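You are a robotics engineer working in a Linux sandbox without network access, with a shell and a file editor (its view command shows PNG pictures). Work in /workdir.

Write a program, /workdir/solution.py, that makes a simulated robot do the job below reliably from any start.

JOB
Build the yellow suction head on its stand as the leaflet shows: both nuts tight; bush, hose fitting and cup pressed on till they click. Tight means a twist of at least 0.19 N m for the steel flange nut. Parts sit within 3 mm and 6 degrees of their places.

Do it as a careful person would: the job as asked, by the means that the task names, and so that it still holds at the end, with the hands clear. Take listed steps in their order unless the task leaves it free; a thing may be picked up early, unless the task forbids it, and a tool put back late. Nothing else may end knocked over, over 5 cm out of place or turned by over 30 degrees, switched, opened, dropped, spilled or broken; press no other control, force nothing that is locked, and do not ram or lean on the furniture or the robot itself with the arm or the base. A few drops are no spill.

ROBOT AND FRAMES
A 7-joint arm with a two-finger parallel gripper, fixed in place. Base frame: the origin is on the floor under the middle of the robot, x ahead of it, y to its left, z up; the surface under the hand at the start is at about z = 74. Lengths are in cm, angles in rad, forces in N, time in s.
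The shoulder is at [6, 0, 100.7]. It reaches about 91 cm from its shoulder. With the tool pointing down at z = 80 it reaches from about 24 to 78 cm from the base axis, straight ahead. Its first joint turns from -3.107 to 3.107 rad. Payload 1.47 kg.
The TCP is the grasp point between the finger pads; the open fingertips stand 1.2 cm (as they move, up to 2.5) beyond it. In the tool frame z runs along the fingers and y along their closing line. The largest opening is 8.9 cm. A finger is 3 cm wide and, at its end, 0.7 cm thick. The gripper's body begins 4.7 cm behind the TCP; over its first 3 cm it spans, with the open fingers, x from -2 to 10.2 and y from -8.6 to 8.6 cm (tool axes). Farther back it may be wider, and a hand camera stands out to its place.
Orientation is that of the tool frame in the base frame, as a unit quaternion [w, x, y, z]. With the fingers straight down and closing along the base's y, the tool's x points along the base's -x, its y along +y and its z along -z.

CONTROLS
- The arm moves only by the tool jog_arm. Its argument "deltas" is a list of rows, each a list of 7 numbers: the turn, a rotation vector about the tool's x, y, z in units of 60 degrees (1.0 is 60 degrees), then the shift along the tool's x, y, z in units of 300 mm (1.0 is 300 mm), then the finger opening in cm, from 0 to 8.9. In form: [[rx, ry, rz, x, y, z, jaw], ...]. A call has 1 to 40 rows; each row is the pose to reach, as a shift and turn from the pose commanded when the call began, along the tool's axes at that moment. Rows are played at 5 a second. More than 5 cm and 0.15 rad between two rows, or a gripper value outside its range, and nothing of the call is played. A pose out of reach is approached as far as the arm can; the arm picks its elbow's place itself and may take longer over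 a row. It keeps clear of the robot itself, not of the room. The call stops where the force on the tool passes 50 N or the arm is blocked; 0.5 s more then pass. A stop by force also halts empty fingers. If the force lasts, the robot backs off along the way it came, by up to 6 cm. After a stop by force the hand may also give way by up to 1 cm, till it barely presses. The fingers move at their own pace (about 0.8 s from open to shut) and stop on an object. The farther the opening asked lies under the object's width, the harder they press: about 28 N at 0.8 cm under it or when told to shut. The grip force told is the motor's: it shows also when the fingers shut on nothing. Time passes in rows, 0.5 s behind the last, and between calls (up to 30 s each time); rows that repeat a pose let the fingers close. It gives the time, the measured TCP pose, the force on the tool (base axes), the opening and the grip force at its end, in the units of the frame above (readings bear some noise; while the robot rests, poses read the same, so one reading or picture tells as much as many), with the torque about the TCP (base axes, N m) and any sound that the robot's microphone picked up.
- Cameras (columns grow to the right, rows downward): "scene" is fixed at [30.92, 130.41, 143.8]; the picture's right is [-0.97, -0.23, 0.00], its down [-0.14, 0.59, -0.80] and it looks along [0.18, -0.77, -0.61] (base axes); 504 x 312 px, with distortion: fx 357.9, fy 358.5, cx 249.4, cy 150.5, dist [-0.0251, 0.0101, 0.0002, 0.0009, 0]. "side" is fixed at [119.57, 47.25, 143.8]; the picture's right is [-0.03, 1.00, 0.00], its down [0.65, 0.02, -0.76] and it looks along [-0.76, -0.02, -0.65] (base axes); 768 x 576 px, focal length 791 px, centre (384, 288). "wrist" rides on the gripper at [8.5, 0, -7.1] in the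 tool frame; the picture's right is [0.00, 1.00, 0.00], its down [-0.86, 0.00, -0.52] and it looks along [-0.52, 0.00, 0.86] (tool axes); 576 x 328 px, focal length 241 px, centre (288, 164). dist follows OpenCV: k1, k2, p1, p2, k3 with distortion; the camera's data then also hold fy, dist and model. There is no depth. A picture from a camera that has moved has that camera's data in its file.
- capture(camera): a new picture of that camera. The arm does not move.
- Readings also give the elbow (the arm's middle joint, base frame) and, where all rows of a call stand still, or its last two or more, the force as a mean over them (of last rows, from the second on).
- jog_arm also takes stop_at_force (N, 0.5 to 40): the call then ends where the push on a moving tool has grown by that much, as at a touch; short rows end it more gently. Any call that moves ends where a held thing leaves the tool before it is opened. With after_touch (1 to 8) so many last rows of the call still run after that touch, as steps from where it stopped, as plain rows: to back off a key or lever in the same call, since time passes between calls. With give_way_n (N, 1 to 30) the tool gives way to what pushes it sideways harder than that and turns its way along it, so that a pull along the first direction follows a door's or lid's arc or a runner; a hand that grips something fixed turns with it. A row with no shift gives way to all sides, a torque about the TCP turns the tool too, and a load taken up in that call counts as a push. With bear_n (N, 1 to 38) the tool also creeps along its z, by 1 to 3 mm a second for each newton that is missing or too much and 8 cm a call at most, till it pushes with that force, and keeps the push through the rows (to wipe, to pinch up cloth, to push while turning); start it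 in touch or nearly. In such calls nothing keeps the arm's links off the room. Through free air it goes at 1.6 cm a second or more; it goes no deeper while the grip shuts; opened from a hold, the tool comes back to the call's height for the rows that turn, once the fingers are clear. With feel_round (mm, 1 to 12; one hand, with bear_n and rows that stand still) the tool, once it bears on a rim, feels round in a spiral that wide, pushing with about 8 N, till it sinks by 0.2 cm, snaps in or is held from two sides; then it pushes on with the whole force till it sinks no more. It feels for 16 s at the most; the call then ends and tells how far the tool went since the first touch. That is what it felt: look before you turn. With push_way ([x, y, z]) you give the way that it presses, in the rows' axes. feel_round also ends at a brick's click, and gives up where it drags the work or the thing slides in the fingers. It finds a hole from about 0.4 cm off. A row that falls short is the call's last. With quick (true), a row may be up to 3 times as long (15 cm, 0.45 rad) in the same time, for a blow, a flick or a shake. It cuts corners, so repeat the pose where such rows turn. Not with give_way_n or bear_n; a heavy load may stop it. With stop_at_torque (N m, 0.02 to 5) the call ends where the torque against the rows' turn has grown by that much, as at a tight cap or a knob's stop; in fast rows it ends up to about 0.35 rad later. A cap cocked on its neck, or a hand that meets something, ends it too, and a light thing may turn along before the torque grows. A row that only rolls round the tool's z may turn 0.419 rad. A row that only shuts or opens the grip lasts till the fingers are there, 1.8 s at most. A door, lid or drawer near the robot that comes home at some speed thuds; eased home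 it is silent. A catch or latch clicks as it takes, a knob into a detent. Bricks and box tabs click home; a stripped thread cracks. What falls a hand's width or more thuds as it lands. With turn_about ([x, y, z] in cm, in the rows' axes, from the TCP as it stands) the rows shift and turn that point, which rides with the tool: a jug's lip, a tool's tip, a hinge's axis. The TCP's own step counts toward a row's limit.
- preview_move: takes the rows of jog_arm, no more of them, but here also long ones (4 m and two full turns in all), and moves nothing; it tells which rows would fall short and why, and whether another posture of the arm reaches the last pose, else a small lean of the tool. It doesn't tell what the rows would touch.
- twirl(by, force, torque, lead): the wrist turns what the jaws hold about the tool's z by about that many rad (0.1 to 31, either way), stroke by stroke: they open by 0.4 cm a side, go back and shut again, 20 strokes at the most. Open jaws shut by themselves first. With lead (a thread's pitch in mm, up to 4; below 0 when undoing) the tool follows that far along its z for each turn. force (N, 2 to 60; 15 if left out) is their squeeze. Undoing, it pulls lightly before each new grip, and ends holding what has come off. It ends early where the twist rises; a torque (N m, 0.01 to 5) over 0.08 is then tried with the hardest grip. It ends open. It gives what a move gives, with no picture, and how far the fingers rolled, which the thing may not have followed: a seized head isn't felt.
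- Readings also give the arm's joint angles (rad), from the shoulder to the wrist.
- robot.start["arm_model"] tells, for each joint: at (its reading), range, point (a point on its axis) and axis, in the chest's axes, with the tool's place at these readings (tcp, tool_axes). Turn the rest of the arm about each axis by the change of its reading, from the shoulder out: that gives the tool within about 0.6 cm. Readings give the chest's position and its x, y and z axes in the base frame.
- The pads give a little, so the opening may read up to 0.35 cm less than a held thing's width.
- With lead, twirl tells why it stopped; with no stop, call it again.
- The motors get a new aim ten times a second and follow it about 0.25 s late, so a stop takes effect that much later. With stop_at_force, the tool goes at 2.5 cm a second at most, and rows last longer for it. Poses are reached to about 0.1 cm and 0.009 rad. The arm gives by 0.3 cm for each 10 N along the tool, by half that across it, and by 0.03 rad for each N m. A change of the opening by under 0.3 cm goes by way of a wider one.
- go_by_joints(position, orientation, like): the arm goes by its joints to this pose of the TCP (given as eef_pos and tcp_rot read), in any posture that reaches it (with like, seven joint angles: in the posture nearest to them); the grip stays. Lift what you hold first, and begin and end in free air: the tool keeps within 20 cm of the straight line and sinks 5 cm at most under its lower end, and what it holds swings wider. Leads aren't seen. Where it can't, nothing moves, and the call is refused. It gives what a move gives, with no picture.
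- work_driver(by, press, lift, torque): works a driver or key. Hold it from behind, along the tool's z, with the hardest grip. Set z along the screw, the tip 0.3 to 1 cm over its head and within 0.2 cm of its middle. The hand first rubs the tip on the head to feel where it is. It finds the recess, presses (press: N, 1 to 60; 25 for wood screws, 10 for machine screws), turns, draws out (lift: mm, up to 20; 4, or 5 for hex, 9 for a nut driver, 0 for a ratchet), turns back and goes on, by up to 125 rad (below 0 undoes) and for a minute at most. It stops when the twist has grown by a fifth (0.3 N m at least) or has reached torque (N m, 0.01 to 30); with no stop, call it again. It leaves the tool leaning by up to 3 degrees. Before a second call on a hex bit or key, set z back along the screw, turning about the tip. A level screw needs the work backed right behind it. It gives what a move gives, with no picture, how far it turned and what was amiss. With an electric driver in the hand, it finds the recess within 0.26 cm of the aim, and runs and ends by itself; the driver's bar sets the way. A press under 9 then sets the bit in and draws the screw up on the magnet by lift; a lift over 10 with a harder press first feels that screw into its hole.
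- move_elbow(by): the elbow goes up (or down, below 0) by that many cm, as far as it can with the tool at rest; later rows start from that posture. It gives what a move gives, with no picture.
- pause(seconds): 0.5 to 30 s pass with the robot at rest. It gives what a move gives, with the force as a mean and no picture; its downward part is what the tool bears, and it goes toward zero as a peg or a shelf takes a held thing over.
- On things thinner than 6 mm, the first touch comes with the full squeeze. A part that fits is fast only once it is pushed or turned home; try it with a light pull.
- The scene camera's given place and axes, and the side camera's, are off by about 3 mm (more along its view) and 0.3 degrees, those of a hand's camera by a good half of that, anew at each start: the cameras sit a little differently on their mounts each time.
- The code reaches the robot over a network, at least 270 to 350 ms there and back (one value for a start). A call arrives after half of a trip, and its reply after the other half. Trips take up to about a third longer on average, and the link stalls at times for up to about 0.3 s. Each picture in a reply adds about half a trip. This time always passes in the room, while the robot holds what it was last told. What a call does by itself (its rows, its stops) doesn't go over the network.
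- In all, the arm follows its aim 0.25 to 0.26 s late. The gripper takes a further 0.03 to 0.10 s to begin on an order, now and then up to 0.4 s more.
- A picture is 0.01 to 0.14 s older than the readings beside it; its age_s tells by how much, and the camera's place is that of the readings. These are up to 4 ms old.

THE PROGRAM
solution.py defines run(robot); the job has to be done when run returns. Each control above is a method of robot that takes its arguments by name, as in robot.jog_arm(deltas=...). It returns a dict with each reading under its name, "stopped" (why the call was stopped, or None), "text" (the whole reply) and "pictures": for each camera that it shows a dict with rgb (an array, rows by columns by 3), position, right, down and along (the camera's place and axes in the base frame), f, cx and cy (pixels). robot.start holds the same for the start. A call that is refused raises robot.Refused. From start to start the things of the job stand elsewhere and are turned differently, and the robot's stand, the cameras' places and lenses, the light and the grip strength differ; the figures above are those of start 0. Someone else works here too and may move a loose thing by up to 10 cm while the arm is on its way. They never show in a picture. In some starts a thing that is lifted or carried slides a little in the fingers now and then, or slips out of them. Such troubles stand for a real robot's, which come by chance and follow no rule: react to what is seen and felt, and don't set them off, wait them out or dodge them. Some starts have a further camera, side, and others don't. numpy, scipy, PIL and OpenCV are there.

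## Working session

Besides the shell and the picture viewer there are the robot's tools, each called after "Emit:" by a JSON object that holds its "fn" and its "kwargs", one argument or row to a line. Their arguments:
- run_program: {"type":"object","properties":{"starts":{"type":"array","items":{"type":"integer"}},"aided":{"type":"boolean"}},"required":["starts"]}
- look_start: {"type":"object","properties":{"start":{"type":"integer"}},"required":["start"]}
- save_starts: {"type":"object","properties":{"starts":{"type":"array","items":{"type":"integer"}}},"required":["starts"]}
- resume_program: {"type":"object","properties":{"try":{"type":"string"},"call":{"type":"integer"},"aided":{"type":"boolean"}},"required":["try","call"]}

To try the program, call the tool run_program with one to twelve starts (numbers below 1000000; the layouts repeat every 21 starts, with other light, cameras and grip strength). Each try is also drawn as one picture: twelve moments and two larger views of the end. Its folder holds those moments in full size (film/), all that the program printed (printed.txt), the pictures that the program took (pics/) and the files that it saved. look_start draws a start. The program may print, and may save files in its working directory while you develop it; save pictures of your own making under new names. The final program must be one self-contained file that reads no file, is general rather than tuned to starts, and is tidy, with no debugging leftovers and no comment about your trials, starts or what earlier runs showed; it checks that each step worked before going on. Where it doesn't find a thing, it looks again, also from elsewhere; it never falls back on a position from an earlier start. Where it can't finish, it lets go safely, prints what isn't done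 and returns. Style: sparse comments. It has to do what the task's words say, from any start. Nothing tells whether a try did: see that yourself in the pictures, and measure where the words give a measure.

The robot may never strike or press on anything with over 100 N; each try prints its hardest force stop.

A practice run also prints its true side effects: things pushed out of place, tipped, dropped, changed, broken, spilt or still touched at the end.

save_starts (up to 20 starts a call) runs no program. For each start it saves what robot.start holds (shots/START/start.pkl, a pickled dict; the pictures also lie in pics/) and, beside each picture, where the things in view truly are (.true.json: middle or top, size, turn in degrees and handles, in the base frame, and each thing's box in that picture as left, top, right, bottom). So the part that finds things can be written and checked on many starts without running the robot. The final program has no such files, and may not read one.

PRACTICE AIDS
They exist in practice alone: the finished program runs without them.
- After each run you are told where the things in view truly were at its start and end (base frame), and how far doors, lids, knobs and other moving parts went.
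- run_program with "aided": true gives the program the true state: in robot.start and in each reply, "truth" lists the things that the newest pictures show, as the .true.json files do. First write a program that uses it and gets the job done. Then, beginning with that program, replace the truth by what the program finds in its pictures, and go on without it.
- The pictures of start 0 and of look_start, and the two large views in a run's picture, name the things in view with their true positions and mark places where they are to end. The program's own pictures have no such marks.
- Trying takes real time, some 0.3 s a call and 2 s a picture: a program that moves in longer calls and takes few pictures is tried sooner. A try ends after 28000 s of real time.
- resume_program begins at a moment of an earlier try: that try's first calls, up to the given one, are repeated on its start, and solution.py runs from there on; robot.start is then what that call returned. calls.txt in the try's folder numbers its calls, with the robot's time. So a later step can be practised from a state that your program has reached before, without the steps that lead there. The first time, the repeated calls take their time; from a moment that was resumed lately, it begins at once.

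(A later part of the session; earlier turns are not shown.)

```bash
cd /workdir; ls; wc -l src/*.py; cat mk.sh
```

```text
__pycache__
dev
mk.sh
mont.py
pics
runs
shots
solution.py
src
src_old
start0
tab.py
v
  205 src/a_geom.py
  146 src/b_view.py
  484 src/c_find.py
  166 src/d_hand.py
  247 src/e_plan.py
  592 src/f_job.py
 1840 total
cd /workdir; if [ "$1" = final ]; then cat src/*.py > solution.py; else cat src/*.py dev/trace.py > solution.py; fi; python3 -m py_compile solution.py
```

```bash
cd /workdir; cat src/f_job.py
```

```text
class Step:
    """A part's seat in the stand's frame, and how far above it the part first touches."""

    def __init__(self, kind, xy, height, sink):
        self.kind, self.seat, self.sink = kind, np.array([*xy, height]), sink
        self.clicks = kind in (FITTING, BUSH, CUP)
        self.on_arm = xy in (FITTING_HOLE, BUSH_HOLE)


STEPS = [Step(DISC, (0, 0), DISC_TOP, 2.8), Step(ARM, (0, 0), ARM_TOP, 2.0),
         Step(NUT, STUDS[0], ARM_TOP + 0.7, 1.0), Step(NUT, STUDS[1], ARM_TOP + 0.7, 1.0),
         Step(FITTING, FITTING_HOLE, ARM_TOP + 0.55, 0.9),
         Step(BUSH, BUSH_HOLE, ARM_TOP + 0.1, 0.9),
         Step(STEM, BUSH_HOLE, ARM_TOP + 1.13, 2.1), Step(CUP, BUSH_HOLE, ARM_TOP + 3.62, 0.75)]
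# x and y in the stand's frame, the side that the camera looks from, and its slant in degrees.
SURVEY = [(2, 0, 240, 26), (6, 0, 180, 31), (-5, 2, 90, 6), (-4, 13, 90, 3), (9, 14, 90, 3),
          (22, 13, 90, 3), (21, 2, 90, 6), (8, 0, 90, 6), (0, 0, 0, 21), (8, 0, -10, 41)]
UNDER_THE_ARM = [(7, 0, 222, 52), (7, 0, 318, 52), (9, 0, 0, 55), (7, 0, 50, 52), (7, 0, 125, 52)]
BOARD_HEIGHT, HIGH = 74.8, 31.0
NUT_PITCH, NUT_TORQUE, NUT_ROUND = 1.0, 0.28, 18  # mm, N m, rad
# Where a part doesn't go on, it is tried a little to the side (x, y) and turned.
TRIES = ((0, 0, 0), (0, 0, 0), (0.1, 0, 0.02), (-0.1, 0, -0.02), (0, 0.1, 0), (0, -0.1, 0))
LOOKING = 4.0
TOPPLING = np.radians(105)  # Let go at this tilt, a part comes to lie on its side.


class Job:
    def __init__(self, robot):
        self.robot, self.hand = robot, Hand(robot)
        self.mount = np.zeros(6)
        self.bench = self.hold = self.white = self.taken = None
        self.built = {}
        self.hints, self.missed_at, self.doubts = [], [], []

    def look(self):
        reply = self.robot.capture(camera="wrist")
        self.hand.listen(reply)
        return View(reply["pictures"]["wrist"], self.hand.width, self.mount, self.white)

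    def planner(self, *but):
        return Planner(self.hand, self.bench, but)

    def missing(self):
        return [step.kind for step in STEPS if step not in self.built]

    def check_grip(self):
        if self.hold and self.hand.width < self.hand.jaw + 0.4:
            kind, self.hold, self.hints = self.hold.kind, None, []
            raise Trouble(f"the {kind.name} has left the fingers")

    def untangle(self, at, axes):
        """High over everything, puts the arm in the posture that leads to this pose."""
        hand = self.hand
        hand.climb(BOARD_HEIGHT + HIGH)
        over = hand.within(np.r_[at[:2], BOARD_HEIGHT + HIGH], axes, 30, 60)
        like = hand.posture(over, axes)
        if hand.at[2] > BOARD_HEIGHT + HIGH - 4 and like is not None:
            hand.note(self.robot.go_by_joints(
                position=over.tolist(), like=like.tolist(),
                orientation=np.roll(Rotation.from_matrix(axes).as_quat(), 1).tolist()))
        else:
            hand.unwind()

    def travel(self, at, axes, jaw=None):
        hand = self.hand
        for attempt in range(4):
            if attempt > 1:
                self.untangle(at, axes)
            opening = hand.width if jaw is None else jaw
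            hand.play(self.planner().route(at, axes, opening, self.hold), jaw)
            self.check_grip()
            if "force" in hand.stopped or "blocked" in hand.stopped:
                break
            if np.linalg.norm(hand.at - at) < 0.8 and angle_between(hand.axes, axes) < 0.05:
                return
        raise Trouble(f"the arm didn't get there ({hand.stopped})")

    def lift(self, by=3.0):
        hand = self.hand
        way = unit(UP - hand.axes[2, 1] * hand.axes[:, 1])
        hand.move(hand.within(hand.at + by * way, hand.axes, far=64.5), step=0.5, stop_at_force=12)
        self.check_grip()

    def glance(self, bearing):
        """Looks down from high up for the stand."""
        hand = self.hand
        at = np.r_[(hand.shoulder + yawed(bearing) @ [43, 0, 0])[:2], BOARD_HEIGHT + HIGH]
        hand.move(np.r_[hand.at[:2], max(hand.at[2], at[2])], step=3)
        hand.unwind()
        hand.move(at, pointing(bearing, 0.44), step=3, jaw=OPEN)
        if hand.stopped:
            self.untangle(at, pointing(bearing, 0.44))
        return find_stand(self.look(), BOARD_HEIGHT)

    def find_bench(self):
        first = self.hand.bearing(self.hand.at)
        for side in (0, 0.5, -0.5, 1.0, -1.0):
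            rough = self.glance(first + side)
            self.bench = rough and self.glance(self.hand.bearing(rough.world(4.5, 0, 0)))
            if self.bench:
                views = self.survey()
                self.bench, mount = calibrate(views, self.bench, self.mount)
                if support(views, self.bench.bodies()) > 0.3:
                    self.mount, self.white = mount, np.median([v.white for v in views], axis=0)
                    return views
        self.bench = None
        raise Trouble("the stand wasn't found")

    def survey(self, shift=0):
        views = []
        for x, y, side, slant in SURVEY + (UNDER_THE_ARM if shift and len(self.built) > 1 else []):
            point = self.bench.world(x + shift / 8, y - abs(shift) / 6, 0)
            yaw = self.bench.yaw + np.radians(side + shift)
            pose = self.planner().view_pose(point, yaw, slant, (24, 28), OPEN)
            if pose:
                self.travel(*pose, OPEN)
                views.append(self.look())
        return views

    def take_stock(self, views, first=False):
        bench, missing = self.bench, self.missing()
        bench.parts = list(self.built.values())
        plates = [find_plate(views, bench, kind) for kind in missing if kind.flat]
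        bench.parts += [plate for plate in plates if plate]
        if first:
            self.bench, self.mount = calibrate(views, bench, self.mount)
        bench = self.bench
        small = [kind for kind in missing if not kind.flat]
        self.hints = [part for part in bench.parts if part not in self.built.values()]
        self.hints += [part for part in possible_parts(views, bench, dict.fromkeys(small))
                       if all(np.linalg.norm(part.origin - other.origin) >= 1.2
                              for other in self.built.values())]
        bench.parts += choose_parts(self.hints, small, bench.parts)

    def touch_base(self):
        """Ties the camera's heights to the arm's."""
        hand, spot = self.hand, self.bench.world(10.5, 0, BASE_TOP)
        if self.bench.near(spot, 4):
            return
        at = spot + (fingertip(0) + 0.8) * UP
        self.travel(at + 1.5 * UP, self.planner().upright(at, 0), 0)
        hand.move(at - 1.3 * UP, step=0.15, stop_at_force=2)
        hand.bear(3)
        rise = spot[2] + fingertip(hand.width) - hand.at[2]
        self.lift()
        if abs(rise) < 0.5:
            hand.offset[2] += rise
            hand.at[2] += rise

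    def views_of(self, point, ranges=(13.5, 16, 19, 23), count=3):
        """Pictures of a point from sides well apart."""
        hand, planner, options = self.hand, self.planner(), []
        for side in degrees_range(-135, 136, 22.5):
            for slant in (32, 15, 52):
                pose = planner.view_pose(point, hand.bearing(point) + side, slant, ranges, LOOKING)
                eye = pose and pose[0] + pose[1] @ LENS_AT
                if pose and self.bench.in_sight(eye, point, self.bench.near(point)):
                    options.append((side, pose, eye - point))
                    break
        chosen = []
        while options and len(chosen) < count:
            def worth(option):
                spread = min([between(unit(option[2]), unit(other[2])) for other in chosen] + [0.8])
                return spread - 0.03 * np.linalg.norm(option[2]) - 0.04 * abs(abs(option[0]) - 0.8)
            chosen.append(options.pop(max(range(len(options)), key=lambda k: worth(options[k]))))
        twist = hand.split(hand.at, hand.axes)[1]
        chosen.sort(key=lambda option: option[0], reverse=twist > 0)
        views = []
        for _, pose, _ in chosen:
            self.travel(*pose, LOOKING)
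            views.append(self.look())
        hand.raise_elbow()
        return views

    def forget(self, point, within=1.5):
        kept = self.built.values()
        self.hints = [hint for hint in self.hints if np.linalg.norm(hint.origin - point) > within]
        self.bench.parts = [part for part in self.bench.parts
                            if part in kept or part not in self.bench.near(point, within)]

    def remember(self, part):
        self.forget(part.origin)
        self.hints.insert(0, part)
        self.bench.parts.append(part)

    def inspect(self, hint):
        """Looks closely at what may be a part."""
        if hint.kind.flat:
            views = self.views_of(hint.origin, (17, 20, 24))
            found = [fit_again(views, hint)] if views else []
        else:
            views = self.views_of(hint.origin)
            kinds = [kind for kind in dict.fromkeys(self.missing()) if not kind.flat]
            found = recognise(views, self.bench, hint.origin, kinds) if len(views) > 1 else []
        self.forget(hint.origin)
        if not found or found[0].merit < 0.3:
            return None, views
        part = self.bench.grounded(fit_again(views, found[0]))
        self.remember(part)
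        return part, views

    def urgency(self, hint):
        """The likely places come first, and of those one where the part lies on the head."""
        likely = hint in self.bench.parts
        return likely, likely and self.bench.local(hint.origin)[2] > FLANGE_TOP

    def find(self, kind):
        for shift in (0, 20, -20, None):
            for _ in range(4):
                hints = [hint for hint in self.hints if hint.kind is kind]
                if hints:
                    part, views = self.inspect(max(hints, key=self.urgency))
                    if part and part.kind is kind:
                        return part, views
            if shift is not None:
                print(f"looking for the {kind.name}")
                self.take_stock(self.survey(shift))
        raise Lost(f"the {kind.name} wasn't found")

    def look_again(self, part, views):
        """A last look from right over a part."""
        view = self.look()
        self.forget(part.origin)
        if self.bench.seeing([view], part.origin):
            if support([view], [part.body]) > 0.35 * support(views, [part.body]):
                views = views + [view]
            elif all(apart(part.origin, place) > 0.4 for place in self.missed_at):
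                self.missed_at.append(part.origin)
                raise Trouble(f"the {part.kind.name} isn't where it was")
        return self.bench.grounded(fit_again(views, part))

    def close_on(self, part, plan, at, axes):
        hand, name = self.hand, part.kind.name
        hand.move(at, axes, step=0.3, stop_at_force=4)
        if hand.stopped and np.linalg.norm(hand.at - at) > 0.3:
            raise Trouble(f"the fingers met something beside the {name}")
        if not hand.stopped:
            hand.settle(at, axes, stop_at_force=4)
        hand.grip(plan.hold.width - 1.3, 5)
        if not ((-0.45 if plan.rough else -0.3) < hand.width - plan.hold.width < 0.3
                or abs(hand.width - part.kind.width) < 0.2):
            hand.grip(plan.open_at_start)
            raise Trouble(f"the grip on the {name} failed")
        x, _, z = (part.origin - hand.at) @ hand.axes
        self.hold = Hold(part.kind, plan.hold.axes, [x, plan.hold.origin[1], z], hand.width)

    def take(self, part, views, plan):
        hand = self.hand
        at, axes = plan.hold.pose(*plan.start)
        way = unit(UP - axes[2, 1] * axes[:, 1])
        above = hand.within(at + plan.aside + 3 * way, axes, far=64.5)
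        self.travel(above, axes, plan.open_at_start)
        seen = self.look_again(part, views)
        change = seen.axes @ part.axes.T if part.kind.flat else turn(swing(part.axis, seen.axis))
        at, axes = plan.hold.pose(change @ plan.start[0], seen.origin)
        try:
            if plan.aside.any():
                hand.move(at + plan.aside + 0.1 * UP, axes, step=0.3, stop_at_force=4)
            self.close_on(seen, plan, at, axes)
        finally:
            if plan.aside.any():
                hand.move(at + plan.aside + 0.3 * UP, step=0.3, stop_at_force=8)
            if not self.hold:
                self.remember(seen)
        self.taken = seen, at + plan.aside, axes, plan.open_at_start
        self.lift()
        if not part.kind.flat:
            self.draw_in()

    def draw_in(self):
        """Keeps a part that can roll low till it is away from the table's edge."""
        hand, planner, poses = self.hand, self.planner(), []
        points = np.vstack([BODY_POINTS, finger_points(hand.width), self.hold.points()])
        for far in np.arange(0.5, TABLE_EDGE + 11 - self.bench.local(hand.at)[1], 0.5):
            pose = hand.at + far * self.bench.axes[:, 1], hand.axes
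            if planner.effort(*pose) == np.inf or planner.gaps(points, *pose).min() < 1.4:
                break
            poses.append(pose)
        hand.play(poses, stop_at_force=6)
        self.check_grip()

    def follow_slide(self):
        hand = self.hand
        thought = self.hold.part(hand.at, hand.axes)
        seen = fit_held(self.look(), thought, hand.axes)
        slid = not seen.kind.flat and np.linalg.norm(seen.origin - thought.origin) > 0.15
        if slid or between(seen.axis, thought.axis) > 0.07:
            needed = 0.22
        else:
            needed = 0.4 if seen.kind.flat or seen.kind is CUP else np.inf
        if seen.merit > needed:
            self.hold.axes = hand.axes.T @ seen.axes
            self.hold.origin = (seen.origin - hand.at) @ hand.axes

    def hover(self, axes, origin):
        """Brings the held part to this pose from above, and tells whether it got there."""
        self.travel(*self.hold.pose(axes, origin + 1.3 * UP))
        self.follow_slide()
        at, tool = self.hold.pose(axes, origin)
        for above in (0.6, 0.3, 0.1):
            self.hand.move(at + above * UP, tool, step=0.3, stop_at_force=4)
        self.hand.settle(at, tool, stop_at_force=4)
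        self.check_grip()
        return apart(self.hand.at, at) < 0.4

    def let_go(self, opening):
        self.hand.grip(opening, 4)
        self.hold = None
        self.lift()

    def free_places(self, kind, tilt):
        """Poses in which a part can rest on a clear, flat patch."""
        solids = np.array(self.bench.solids())
        room = 1.5 + (kind.shape.radius + 1 if not kind.flat else 3.5)
        spots = []
        for floor in (0.0, TABLE):
            grid = plan_grid(-8, 27, -11, 16, floor, 1.0).reshape(-1, 3)
            around = grid[:, None] + ring(room - 1.2, -0.2, 2)[0]
            good = (distance_to(solids[solids[:, 6] > floor + 0.1], grid + 0.1 * UP) > room)
            good &= (distance_to(SURFACES, around) < 0).all(1)
            spots += [self.bench.world(*spot) for spot in grid[good]]

        def brink(spot):
            return max(0, TABLE_EDGE + 8 - self.bench.local(spot)[1])

        chosen = []
        for radius in (52, 52, 52, 62, 62):
            spots = [spot for spot in spots if all(apart(spot, other) > 6 for other in chosen)]
            chosen += sorted(spots, key=lambda spot: abs(apart(spot, self.hand.shoulder) - radius)
                             + 3 * brink(spot))[:1]
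        frames = [tilted(yaw, tilt) @ yawed(spin) for yaw in degrees_range(0, 360, 30)
                  for spin in ((0, np.pi) if np.sin(tilt) > 0.1 else (0,))]
        drop = kind.shape.thickness if kind.flat else kind.shape.drop(frames[0][:, 2])

        def clear(frame, spot):
            underside = kind.shape.skin @ frame.T + spot + (drop + 0.7) * UP
            return distance_to(solids, self.bench.local(underside)).min() > 0.6

        return [(frame, spot + (drop + air) * UP, 4 * air + 0.3 * brink(spot))
                for spot in chosen for frame in frames if clear(frame, spot)
                for air in ((0, 0.3, 0.6, 1.0) if tilt > 1.2 else (0,))]

    def set_down(self, axes, origin, opening):
        self.hover(axes, origin + 0.8 * UP)
        self.hand.move(self.hand.at - 1.4 * UP, step=0.1, stop_at_force=2)
        kind = self.hold.kind
        self.let_go(opening)
        self.remember(Part(kind, axes, origin, 1.0))

    def seat_of(self, step):
        if not step.on_arm:
            return self.bench.world(*step.seat)
        arm = self.built[STEPS[1]]
        hole = arm.origin + arm.axes[:, 0] * step.seat[0]
        return np.r_[hole[:2], self.bench.origin[2] + step.seat[2]]

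    def halfway(self, planner, part):
        """A plan that leaves a part nearer upright, or at least where there is more room."""
        kind = part.kind
        tilts = [tilt for tilt in (*kind.rests, TOPPLING) if 0.3 < part.tilt - tilt < 2.0]
        places = [(axes, origin, extra + 2 * tilt) for tilt in tilts
                  for axes, origin, extra in self.free_places(kind, tilt)]
        same = self.free_places(kind, at_rest(part).tilt)
        return (planner.transfer(part, places, 18.0) or planner.transfer(part, same, 18.0)
                or not kind.flat and planner.rescue(part, places if part.tilt > 2.5 else same))

    def fetch(self, step, part, views):
        """Takes the step's part so that it can go on its seat, turning it over first if need be."""
        kind = step.kind
        end = self.seat_of(step) + (0.55 if kind is NUT else 0) * UP
        seats = [(self.bench.axes @ yawed(spin), end, 0) for spin in kind.same]
        for _ in range(4):
            if not part:
                part, views = self.find(kind)
            planner = self.planner(part)
            plan = planner.transfer(part, seats)
            if not plan and kind.flat:
                plan = planner.brush_leaflet().transfer(part, seats)
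            if plan:
                self.take(part, views, plan)
                return plan
            plan = self.halfway(planner, part)
            if not plan:
                break
            self.take(part, views, plan)
            self.set_down(*plan.end, plan.open_at_end)
            part = None
        raise Trouble(f"no way to take the {kind.name}")

    def put_on(self, step, plan):
        hand, seat = self.hand, self.seat_of(step)
        entered = step.sink - 0.2 if step.kind is NUT else min(0.6 * step.sink, 0.8)

        def rise():
            self.check_grip()
            return self.hold.part(hand.at, hand.axes).origin[2] - seat[2]

        def lower(force):
            hand.move(hand.at - (rise() + 0.4) * UP, step=0.1, stop_at_force=force)

        for x, y, twist in TRIES:
            if not self.hover(yawed(twist) @ plan.end[0], seat + (x, y, step.sink + 0.25)):
                raise Trouble(f"the {step.kind.name} has to be gripped anew")
            lower(3)
            first_touch = rise()
            if entered < rise() < step.sink - 0.4:
                lower(6)
            if rise() > entered:
                hand.bear(6, 4, feel_round=4)
                if entered < rise() < step.sink - 0.4:
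                    lower(6)
            # A stem that sits askew in the fingers jams halfway; let go, it slides home.
            if rise() < entered or step.kind is STEM and rise() < first_touch - 0.7:
                break
            self.lift(1.5 + step.sink - rise())
        else:
            raise Trouble(f"the {step.kind.name} didn't go on")
        if step.kind is not NUT and rise() > 0.15:
            lower(5)
        self.let_go(plan.open_at_end)

    def fit_on_seat(self, views, step):
        """The best fit of a part on or over its seat. Till the nuts hold it, the arm droops."""
        fit = fit_plate if step.kind.flat else fit_part
        guesses = [Part(step.kind, self.bench.axes @ turn([0, droop, spin]),
                        self.seat_of(step) + (rise + 3.4 * droop) * UP)
                   for rise in np.arange(0, step.sink + 0.2, 0.35) for spin in step.kind.shape.spins
                   for droop in ((0, 0.05, 0.1, 0.15) if step.kind is ARM else (0,))]
        best = likeliest(fit(views, guess, lean=0.05) for guess in guesses)
        if best.merit < 0.33 and not step.kind.flat:
            crooked = [Part(step.kind, tilted(yaw, 0.25), guess.origin + 0.2 * yawed(yaw)[:, 0])
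                       for guess in guesses for yaw in range(6)]
            best = likeliest([best] + [fit(views, guess) for guess in crooked])
        return best

    def follow_stand(self, views):
        bench, x = self.bench, follow(views, self.bench)
        self.bench = bench.shifted(x)
        for step, part in self.built.items():
            bench.parts.remove(part)
            self.built[step] = (self.fit_on_seat(views, step) if step.kind is ARM else Part(
                part.kind, yawed(x[3]) @ part.axes, self.bench.world(*bench.local(part.origin))))
        self.bench.parts = bench.parts + list(self.built.values())

    def on_seat(self, step):
        """The step's part if it shows on or over its seat, and the pictures."""
        ghost = Part(step.kind, self.bench.axes, self.seat_of(step) + 0.5 * step.sink * UP)
        self.bench.parts.append(ghost)
        try:
            views = self.views_of(ghost.origin, (15, 18, 22))
        finally:
            self.bench.parts.remove(ghost)
        self.follow_stand(views)
        part = self.fit_on_seat(views, step)
        seat = self.seat_of(step)
        there = (part.merit > (0.4 if step.kind.flat else 0.25) and part.origin[2] > seat[2] - 0.25
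                 and apart(part.origin, seat) < 0.4 + part.tilt)
        return (part if there else None), views

    def seated(self, step, part):
        droop = np.clip(-part.axes[2, 0], 0, 0.2) if step.kind is ARM else 0
        return (np.linalg.norm(part.origin - 3.4 * droop * UP - self.seat_of(step)) < 0.25
                and part.tilt < 0.09 + droop)

    def tighten(self, step, nut):
        """Spins a nut down; the fingers are centred on it anew before each round of strokes."""
        hand, reach = self.hand, (fingertip(NUT.width) - 0.22) * UP
        at, lowest = nut.origin + reach, (self.seat_of(step) + reach)[2]
        axes = self.planner().upright(at, LOOKING)
        self.travel(at + 2.5 * UP, axes, LOOKING)
        hand.move(at, axes, step=0.3, stop_at_force=4)
        if hand.stopped and hand.at[2] > at[2] + 0.3:
            raise Trouble("the fingers met something beside the nut")
        wrist = hand.joints[6]
        for _ in range(7):
            hand.settle(at, pointing(heading(hand.axes[:, 0])), stop_at_force=4)
            hand.grip(NUT.width - 1.3, 5)
            hand.note(self.robot.twirl(by=NUT_ROUND, force=20, torque=NUT_TORQUE, lead=NUT_PITCH))
            if hand.stopped:
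                break
            at[2] = max(at[2] - NUT_PITCH / 10 * NUT_ROUND / (2 * np.pi), lowest)
        twist = re.search(r"about ([\d.]+) N m", hand.stopped)
        tight = float(twist[1]) > 0.85 * NUT_TORQUE if twist else "rose" in hand.stopped
        self.let_go(LOOKING)
        hand.roll_to(wrist)
        return tight

    def press(self, part, done):
        """Pushes on a part's top with the shut fingertips, harder till done() holds."""
        hand = self.hand
        top = 0 if part.kind.flat else part.shape.high
        at = part.origin + (top + fingertip(0) + 0.7) * UP
        axes = self.planner().upright(at, 0)
        self.travel(at + 1.5 * UP, axes, 0)
        hand.settle(at, axes, 0.1, step=0.3, stop_at_force=3)
        hand.move(at - 3 * UP, axes, step=0.1, stop_at_force=4)
        for force in (7, 12, 18):
            if not done():
                hand.bear(force)
        self.lift()

    def put_back(self, part, at, axes, opening):
        self.travel(self.hand.within(at + 4 * UP, axes), axes)
        self.hand.move(at, axes, step=0.15, stop_at_force=3)
        self.let_go(opening)
        self.remember(part)

    def recover(self):
        """Lifts clear and sets down whatever is still held."""
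        self.lift()
        if self.hold:
            kind, planner, hands = self.hold.kind, self.planner(), openings(self.hold.width)
            for tilt in kind.rests:
                options = planner.options(self.hold, self.free_places(kind, tilt))
                _, place, opening = planner.best(self.hold, options, hands, np.inf)
                if place:
                    return self.set_down(*place, opening)
            self.put_back(*self.taken)

    def unclicked(self, step):
        """How many of the parts up to this one have yet to click, going by the sounds."""
        return sum(each.clicks for each in {*self.built, step}) - self.hand.clicks + self.hand.pops

    def press_home(self, step, part):
        """Presses a part, and any other that has popped out meanwhile."""
        if self.seated(step, part) or step.clicks:
            self.press(part, lambda: self.unclicked(step) <= 0)
        else:
            self.press(part, lambda: False)
        for other in self.built.values():
            if other.kind is FITTING and self.unclicked(step) > 0:
                self.press(other, lambda: self.unclicked(step) <= 0)

    def build(self, step):
        part, views, pops, tight, searches = None, [], self.hand.pops, step.kind is not NUT, 0
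        for attempt in range(8):
            try:
                if attempt:
                    self.recover()
                    part, views = self.on_seat(step)
                if not part or (attempt % 3 == 2 and step.kind is not NUT):
                    self.put_on(step, self.fetch(step, part, views))
                    part, views = self.on_seat(step)
                if not part:
                    raise Trouble(f"the {step.kind.name} isn't on its seat")
                if step.kind is NUT:
                    tight = self.tighten(step, part)
                    part, views = self.on_seat(step)
                elif (self.unclicked(step) > 0 or self.hand.pops > pops
                      or not self.seated(step, part)):
                    self.press_home(step, part)
                    part, views = self.on_seat(step)
                if not (part and tight and self.seated(step, part)):
                    raise Trouble(f"the {step.kind.name} isn't home")
                if self.unclicked(step) > 0:
                    if attempt < 3:
                        raise Trouble("a click is missing")
                    self.doubts.append(f"no click was heard at the {step.kind.name}")
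                self.hand.clicks += self.unclicked(step)
                self.built[step] = part
                self.bench.parts.append(part)
                print(f"{step.kind.name}: done")
                return
            except (Trouble, self.robot.Refused) as trouble:
                print(trouble)
                searches += isinstance(trouble, Lost)
                if searches > 1:
                    break
        raise Trouble(f"gave up on the {step.kind.name}")

    def clear_away(self):
        if self.bench:
            self.recover()
            axes = pointing(self.hand.bearing(self.bench.origin))
            self.travel(self.bench.world(6, -3, 25), axes, OPEN)


def run(robot):
    job = Job(robot)
    try:
        job.take_stock(job.find_bench(), first=True)
        job.touch_base()
        for step in STEPS:
            job.build(step)
    except (Trouble, robot.Refused) as trouble:
        print(f"{trouble}; not done: {', '.join(kind.name for kind in job.missing())}")
    for doubt in job.doubts:
        print(doubt)
    try:
        job.clear_away()
    except (Trouble, robot.Refused) as trouble:
        print(trouble)
```

```bash
cd /workdir; cat src/a_geom.py src/d_hand.py
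```

```text
"""Builds the yellow suction head on its stand. Lengths are in cm, forces in N."""
import re
from functools import cache, cached_property
from itertools import product

import cv2
import numpy as np
from scipy.spatial.transform import Rotation

UP = np.array([0.0, 0.0, 1.0])


class Trouble(Exception):
    """A step didn't work."""


class Lost(Trouble):
    """A part showed nowhere."""


def unit(v):
    v = np.asarray(v, float)
    return v / np.maximum(np.linalg.norm(v, axis=-1, keepdims=True), 1e-9)


def turn(vector):
    return Rotation.from_rotvec(vector).as_matrix()


def turn_of(matrix):
    return Rotation.from_matrix(matrix).as_rotvec()


def yawed(angle):
    c, s = np.cos(angle), np.sin(angle)
    return np.array([[c, -s, 0], [s, c, 0], [0, 0, 1.0]])


def wrap(angle, period=2 * np.pi):
    return (angle + period / 2) % period - period / 2


def heading(v):
    return np.arctan2(v[1], v[0])


def apart(a, b):
    return np.hypot(a[0] - b[0], a[1] - b[1])


def between(a, b):
    return np.arccos(np.clip(np.dot(a, b), -1, 1))


def angle_between(axes, others):
    return np.linalg.norm(turn_of(axes.T @ others))


def degrees_range(*limits):
    return np.radians(np.arange(*limits))


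def tilted(yaw, tilt):
    """A frame whose z leans by tilt toward yaw."""
    return yawed(yaw) @ turn([0, tilt, 0])


def swing(start, end):
    """The least turn that takes one direction to another."""
    return unit(np.cross(start, end)) * between(start, end)


def pointing(yaw, pitch=0.0):
    """Tool down, its camera toward yaw; a positive pitch lifts the camera."""
    return yawed(yaw) @ np.diag([1.0, -1.0, -1.0]) @ turn([0, pitch, 0])


def ring(radius, z=0.0, spacing=0.1):
    a = np.linspace(0, 2 * np.pi, max(12, int(2 * np.pi * radius / spacing)), endpoint=False)
    c, s = np.cos(a), np.sin(a)
    return np.c_[radius * c, radius * s, np.full(len(a), z)], np.c_[-s, c, 0 * a]


def segment(start, end, spacing=0.1):
    count = max(2, int(np.linalg.norm(end - start) / spacing))
    share = (np.arange(count)[:, None] + 0.5) / count
    return start + share * (end - start), np.tile(unit(end - start), (count, 1))


class Turned:
    """A round part, given by the (radius, z) outline of its half section."""
    spins = (0.0,)

    def __init__(self, section, spacing=0.1):
        self.section = np.array(section, float)
        self.spacing = spacing
        self.radius = self.section[:, 0].max()
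        self.low, self.high = self.section[:, 1].min(), self.section[:, 1].max()
        cells = np.round((self.section - [0, self.low]) * 100).astype(np.int32) + [0, 5]
        solid = cv2.fillPoly(np.zeros(cells.max(0)[::-1] + 6, np.uint8), [cells], 1)
        self.solid = cv2.erode(solid, np.ones((3, 3), np.uint8)) > 0
        self.skin = np.vstack([ring(r, z, 1.0)[0] for r, z in self.section])
        self.outlines = {}

    def contains(self, points):
        r = np.minimum(np.hypot(points[..., 0], points[..., 1]) * 100, self.solid.shape[1] - 1)
        z = np.clip((points[..., 2] - self.low) * 100 + 5.5, 0, self.solid.shape[0] - 1)
        return self.solid[z.astype(int), r.astype(int)]

    def outline_at(self, degrees):
        eye = tilted(0, np.radians(degrees))[:, 2]
        pieces = [ring(r, z, self.spacing) for r, z in self.section if r > 0]
        for (r0, z0), (r1, z1) in zip(self.section, self.section[1:]):
            if z1 - z0 < 0.15 or abs((r1 - r0) * eye[2]) >= (z1 - z0) * eye[0]:
                continue
            graze = np.arccos((r1 - r0) * eye[2] / ((z1 - z0) * eye[0]))
            pieces += [segment(yawed(a) @ [r0, 0, z0], yawed(a) @ [r1, 0, z1], self.spacing)
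                       for a in (graze, -graze)]
        return self.unhidden(pieces, eye)

    def unhidden(self, pieces, eye):
        points, tangents = (np.vstack(x) for x in zip(*pieces))
        rays = points[:, None] + np.arange(0.04, 2 * self.radius + 2, 0.04)[:, None] * eye
        seen = ~self.contains(rays).any(1)
        return points[seen], tangents[seen]

    def outline(self, eye):
        """The edge points and their tangents that show from eye, in the part's frame."""
        degrees = 3 * round(np.degrees(between(unit(eye), UP)) / 3)
        if degrees not in self.outlines:
            self.outlines[degrees] = self.outline_at(degrees)
        spin = yawed(heading(eye)).T
        return tuple(x @ spin for x in self.outlines[degrees])

    def drop(self, axis):
        """How far the lowest point lies under the origin."""
        return np.max(self.section[:, 0] * np.hypot(*axis[:2]) - self.section[:, 1] * axis[2])


class Hexed(Turned):
    """A round part whose widest stretch is a hexagon, its flats facing along x."""
    spins = np.radians([0, 15, 30, 45])

    def outline(self, eye):
        eye, pieces = unit(eye), []
        low, high = self.section[self.section[:, 0] == self.radius, 1]
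        facing = [np.cos(k * np.pi / 3 - heading(eye)) > 0 for k in range(6)]
        corners = [yawed((k - 0.5) * np.pi / 3) @ [1.155 * self.radius, 0, 0] for k in range(7)]
        for k in range(6):
            if facing[k] or facing[k - 1]:
                pieces.append(segment(corners[k] + low * UP, corners[k] + high * UP))
            pieces += [segment(corners[k] + z * UP, corners[k + 1] + z * UP)
                       for z, end in ((low, -1), (high, 1)) if facing[k] or end * eye[2] > 0]
        points, tangents = super().outline(eye)
        slim = np.hypot(points[:, 0], points[:, 1]) < self.radius - 0.05
        flats = self.unhidden(pieces, eye)
        return np.vstack([points[slim], flats[0]]), np.vstack([tangents[slim], flats[1]])


class Plate:
    """A flat part whose top is at z = 0: the hull of some circles, with holes."""
    spins = (0.0,)

    def __init__(self, circles, thickness, holes=(), spacing=0.25):
        self.spacing, self.thickness = spacing, thickness
        cloud = np.vstack([ring(r, 0, 0.02)[0][:, :2] + (x, y) for x, y, r in circles])
        hull = cloud[cv2.convexHull(cloud.astype(np.float32), returnPoints=False)[:, 0]]
        hull = np.vstack([hull, hull[:1]])
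        way = np.r_[0, np.cumsum(np.linalg.norm(np.diff(hull, axis=0), axis=1))]
        at = np.arange(0, way[-1], spacing)
        self.rim = np.c_[np.interp(at, way, hull[:, 0]), np.interp(at, way, hull[:, 1]), 0 * at]
        self.along = unit(np.roll(self.rim, -1, 0) - np.roll(self.rim, 1, 0))
        self.skin = self.rim[::4] - thickness * UP
        self.holes = [(ring(r)[0] + (x, y, 0), ring(r)[1]) for x, y, r in holes]

    def outline(self, eye):
        facing = np.sum((eye - self.rim) * np.cross(self.along, UP), axis=1) > 0
        pieces = [(self.rim - np.outer(facing * self.thickness, UP), self.along), *self.holes]
        return tuple(np.vstack(x) for x in zip(*pieces))


def oblong(x0, x1, y0, y1, radius):
    return [(x, y, radius) for x in (x0 + radius, x1 - radius) for y in (y0 + radius, y1 - radius)]


def fingertip(opening):
    """How far the fingertips stand beyond the TCP."""
    return np.sqrt(5.47 ** 2 - (opening / 2 - 0.9) ** 2) - 2.94


def finger_boxes(opening):
    y, z = opening / 2, fingertip(opening)
    one = [((-1.5, 1.5), (y, y + 0.7), (z - 3.8, z)),
           ((-1.0, 1.0), (y + 0.4, y + 1.35), (z - 4.0, z - 0.6)),
           ((-1.5, 1.5), (y - 0.1, y + 2.0), (z - 5.4, z - 3.7)),
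           ((-1.5, 1.5), (y + 0.5, y + 3.3), (z - 7.0, z - 4.9)),
           ((-0.7, 0.7), (y + 2.0, y + 4.6), (z - 8.5, z - 5.8))]
    return one + [(xs, (-ys[1], -ys[0]), zs) for xs, ys, zs in one]


def box_points(box, spacing):
    axes = [np.linspace(a, b, int((b - a) / spacing) + 2) for a, b in box]
    return np.stack(np.meshgrid(*axes), -1).reshape(-1, 3)


OPEN = 8.9
NEAREST, FARTHEST = 15.0, 63.4  # The wrist's distance from the shoulder.
BODY_BOXES = [((-2.1, 2.8), (-5, 5), (-8, -4.5)), ((-3.7, 3.7), (-5, 5), (-15, -8)),
              ((-5.7, -3.2), (-3.5, 3.5), (-11.6, -7.8)), ((7.4, 10.9), (-1.4, 1.4), (-9.7, -6.3)),
              ((3.5, 7.5), (-0.6, 0.6), (-12.5, -9)), ((-4.5, 4.5), (-4.5, 4.5), (-28, -15))]


def skin(box, spacing):
    points = box_points(box, spacing)
    return points[np.isclose(points[..., None], box).any((1, 2))]


BODY_POINTS = np.vstack([skin(box, 2.5) for box in BODY_BOXES])


def finger_points(opening):
    return np.vstack([skin(box, 0.8 if k % 5 < 2 else 1.6)
                      for k, box in enumerate(finger_boxes(opening))])


class Hand:
    """Moves the tool and keeps the newest readings."""

    def __init__(self, robot):
        self.robot = robot
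        model, chest = robot.start["arm_model"], np.array(robot.start["chest position"])
        frame = np.array(robot.start["chest axes"]).T
        self.zero, self.limits = np.array(model["at"]), np.array(model["range"])
        self.pivots = np.array(model["point"]) @ frame.T + chest
        self.hinges = unit(np.array(model["axis"]) @ frame.T)
        self.home = frame @ model["tcp"] + chest, frame @ np.array(model["tool_axes"]).T
        self.shoulder = self.pivots[1]
        self.offset = np.zeros(3)  # From the arm's readings to the places that the camera gives.
        self.clicks = self.pops = 0
        self.note(robot.start)
        self.jaw = min(OPEN, self.width)

    def note(self, reply):
        self.stopped, self.width = reply["stopped"] or "", reply["width"]
        self.at, self.joints = reply["eef_pos"] + self.offset, np.array(reply["joint angles"])
        self.axes = Rotation.from_quat(np.roll(reply["tcp_rot"], -1)).as_matrix()
        self.listen(reply)

    def listen(self, reply):
        heard = str(reply.get("heard", ""))
        self.clicks += heard.count("snap") + heard.count("click")
        self.pops += heard.count("pop")

    def bearing(self, at):
        return heading(at - self.shoulder)

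    def split(self, at, axes):
        """The tool's lean as a rotation vector, and its twist from straight outward."""
        lean = swing(-UP, axes[:, 2])
        return lean, wrap(heading(turn(-lean) @ axes[:, 0]) - self.bearing(at))

    def chain(self, angles):
        axes, shift, hinges, pivots = np.eye(3), np.zeros(3), [], []
        for spin, hinge, pivot in zip(turn(self.hinges * (angles - self.zero)[:, None]),
                                      self.hinges, self.pivots):
            hinges.append(axes @ hinge)
            pivots.append(axes @ pivot + shift)
            axes, shift = axes @ spin, shift + axes @ (pivot - spin @ pivot)
        return axes @ self.home[0] + shift, axes @ self.home[1], np.array(hinges), np.array(pivots)

    def posture(self, at, axes):
        """Joint angles for a pose with the elbow up, or None."""
        angles = np.array([self.bearing(at), 0.4, 0, 1.8, 0, 0.8, -self.split(at, axes)[1]])
        for k in range(50):
            now, now_axes, hinges, pivots = self.chain(angles)
            error = np.r_[at - now, 30 * turn_of(axes @ now_axes.T)]
            if k > 10 and np.linalg.norm(error) < 0.05:
                return angles
            slopes = np.vstack([np.cross(hinges, now - pivots).T, 30 * hinges.T])
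            inverse = slopes.T @ np.linalg.inv(slopes @ slopes.T + 4 * np.eye(6))
            ease = -angles * [0, 0, 0.3, 0, 0.1, 0, 0] * (k < 30)
            step = inverse @ (error - slopes @ ease) + ease
            angles = np.clip(angles + step / max(1, abs(step).max() / 0.3),
                             self.limits[:, 0] + 0.05, self.limits[:, 1] - 0.05)
        return None

    def wrist(self, at, axes):
        """Roughly where the wrist is, from the shoulder."""
        out = at - 24.7 * axes[:, 2] - self.shoulder
        return out - 7.6 * unit(out - (out @ axes[:, 2]) * axes[:, 2])

    def within(self, at, axes, near=NEAREST, far=FARTHEST):
        """The nearest place at this height that the arm reaches."""
        for _ in range(30):
            wrist = self.wrist(at, axes)
            stretch = np.linalg.norm(wrist)
            if near - 0.05 < stretch < far + 0.05:
                break
            at = at + unit(wrist * [1, 1, 0]) * (np.clip(stretch, near, far) - stretch)
        return at

    def play(self, poses, jaw=None, **options):
        self.jaw = self.jaw if jaw is None else float(np.clip(jaw, 0, OPEN))
        for first in range(0, len(poses), 40):
            origin, frame = (self.at, self.axes) if first == 0 else poses[first - 1]
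            rows = [[*(turn_of(frame.T @ axes) / (np.pi / 3)).tolist(),
                     *(frame.T @ (at - origin) / 30).tolist(), self.jaw]
                    for at, axes in poses[first:first + 40]]
            self.note(self.robot.jog_arm(deltas=rows, **options))
            if self.stopped:
                break

    def line(self, start, end, step, angle=0.11):
        """Poses from start to end; the wrist takes the way round that its joint allows."""
        (lean0, twist0), (lean1, twist1) = self.split(*start), self.split(*end)
        sweep_angle = wrap(self.bearing(end[0]) - self.bearing(start[0])) + twist1 - twist0
        if between(start[1][:, 0], end[1][:, 0]) < 0.2:
            sweep_angle = wrap(sweep_angle)
        count = int(max(np.linalg.norm(end[0] - start[0]) / step,
                        (abs(sweep_angle) + np.linalg.norm(lean1 - lean0)) / angle)) + 1
        yaw = twist0 + self.bearing(start[0])
        return [(start[0] + s * (end[0] - start[0]),
                 turn(lean0 + s * (lean1 - lean0)) @ pointing(yaw + s * sweep_angle))
                for s in np.arange(1, count + 1) / count]

    def move(self, at, axes=None, step=1.0, jaw=None, **options):
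        end = np.array(at, float), self.axes if axes is None else axes
        self.play(self.line((self.at, self.axes), end, step), jaw, **options)

    def settle(self, at, axes, within=0.04, tries=4, **options):
        for _ in range(tries):
            if np.linalg.norm(at - self.at) < within and angle_between(self.axes, axes) < 0.007:
                break
            self.move(self.at + 0.8 * (at - self.at), axes, **options)
            if self.stopped:
                break

    def raise_elbow(self):
        if abs(self.joints[2]) > 0.9:
            self.note(self.robot.move_elbow(by=10))

    def climb(self, height):
        """Goes up, turning as need be to keep the wrist's joints off their ends."""
        for _ in range(14):
            if self.at[2] > height - 1.5 or "force" in self.stopped:
                break
            eased = np.r_[self.joints[:4], np.clip(self.joints, *(self.limits + [0.3, -0.3]).T)[4:]]
            spin = turn_of(self.chain(self.joints)[1].T @ self.chain(eased)[1])
            shift = np.clip(self.within(self.at + 3 * UP, self.axes) - self.at, -3, 3)
            self.play([(self.at + s * shift, self.axes @ turn(s * spin))
                       for s in (0.25, 0.5, 0.75, 1)], stop_at_force=10)

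    def roll_to(self, angle):
        """Rolls about the tool's z till the last joint reads so."""
        by = (angle - self.joints[6]) * np.sign(self.hinges[6] @ self.home[1][:, 2])
        self.play([(self.at, self.axes @ yawed(roll))
                   for roll in np.linspace(0, by, int(abs(by) / 0.14) + 2)[1:]])

    def unwind(self):
        if abs(self.joints[6]) > 2.0:
            self.roll_to(1.5 * np.sign(self.joints[6]))

    def grip(self, jaw, rows=3):
        self.play([(self.at, self.axes)] * rows, jaw)

    def bear(self, force, rows=5, **options):
        """Pushes straight down."""
        self.play([(self.at, self.axes)] * rows, bear_n=force, push_way=(-UP @ self.axes).tolist(),
                  **options)
```

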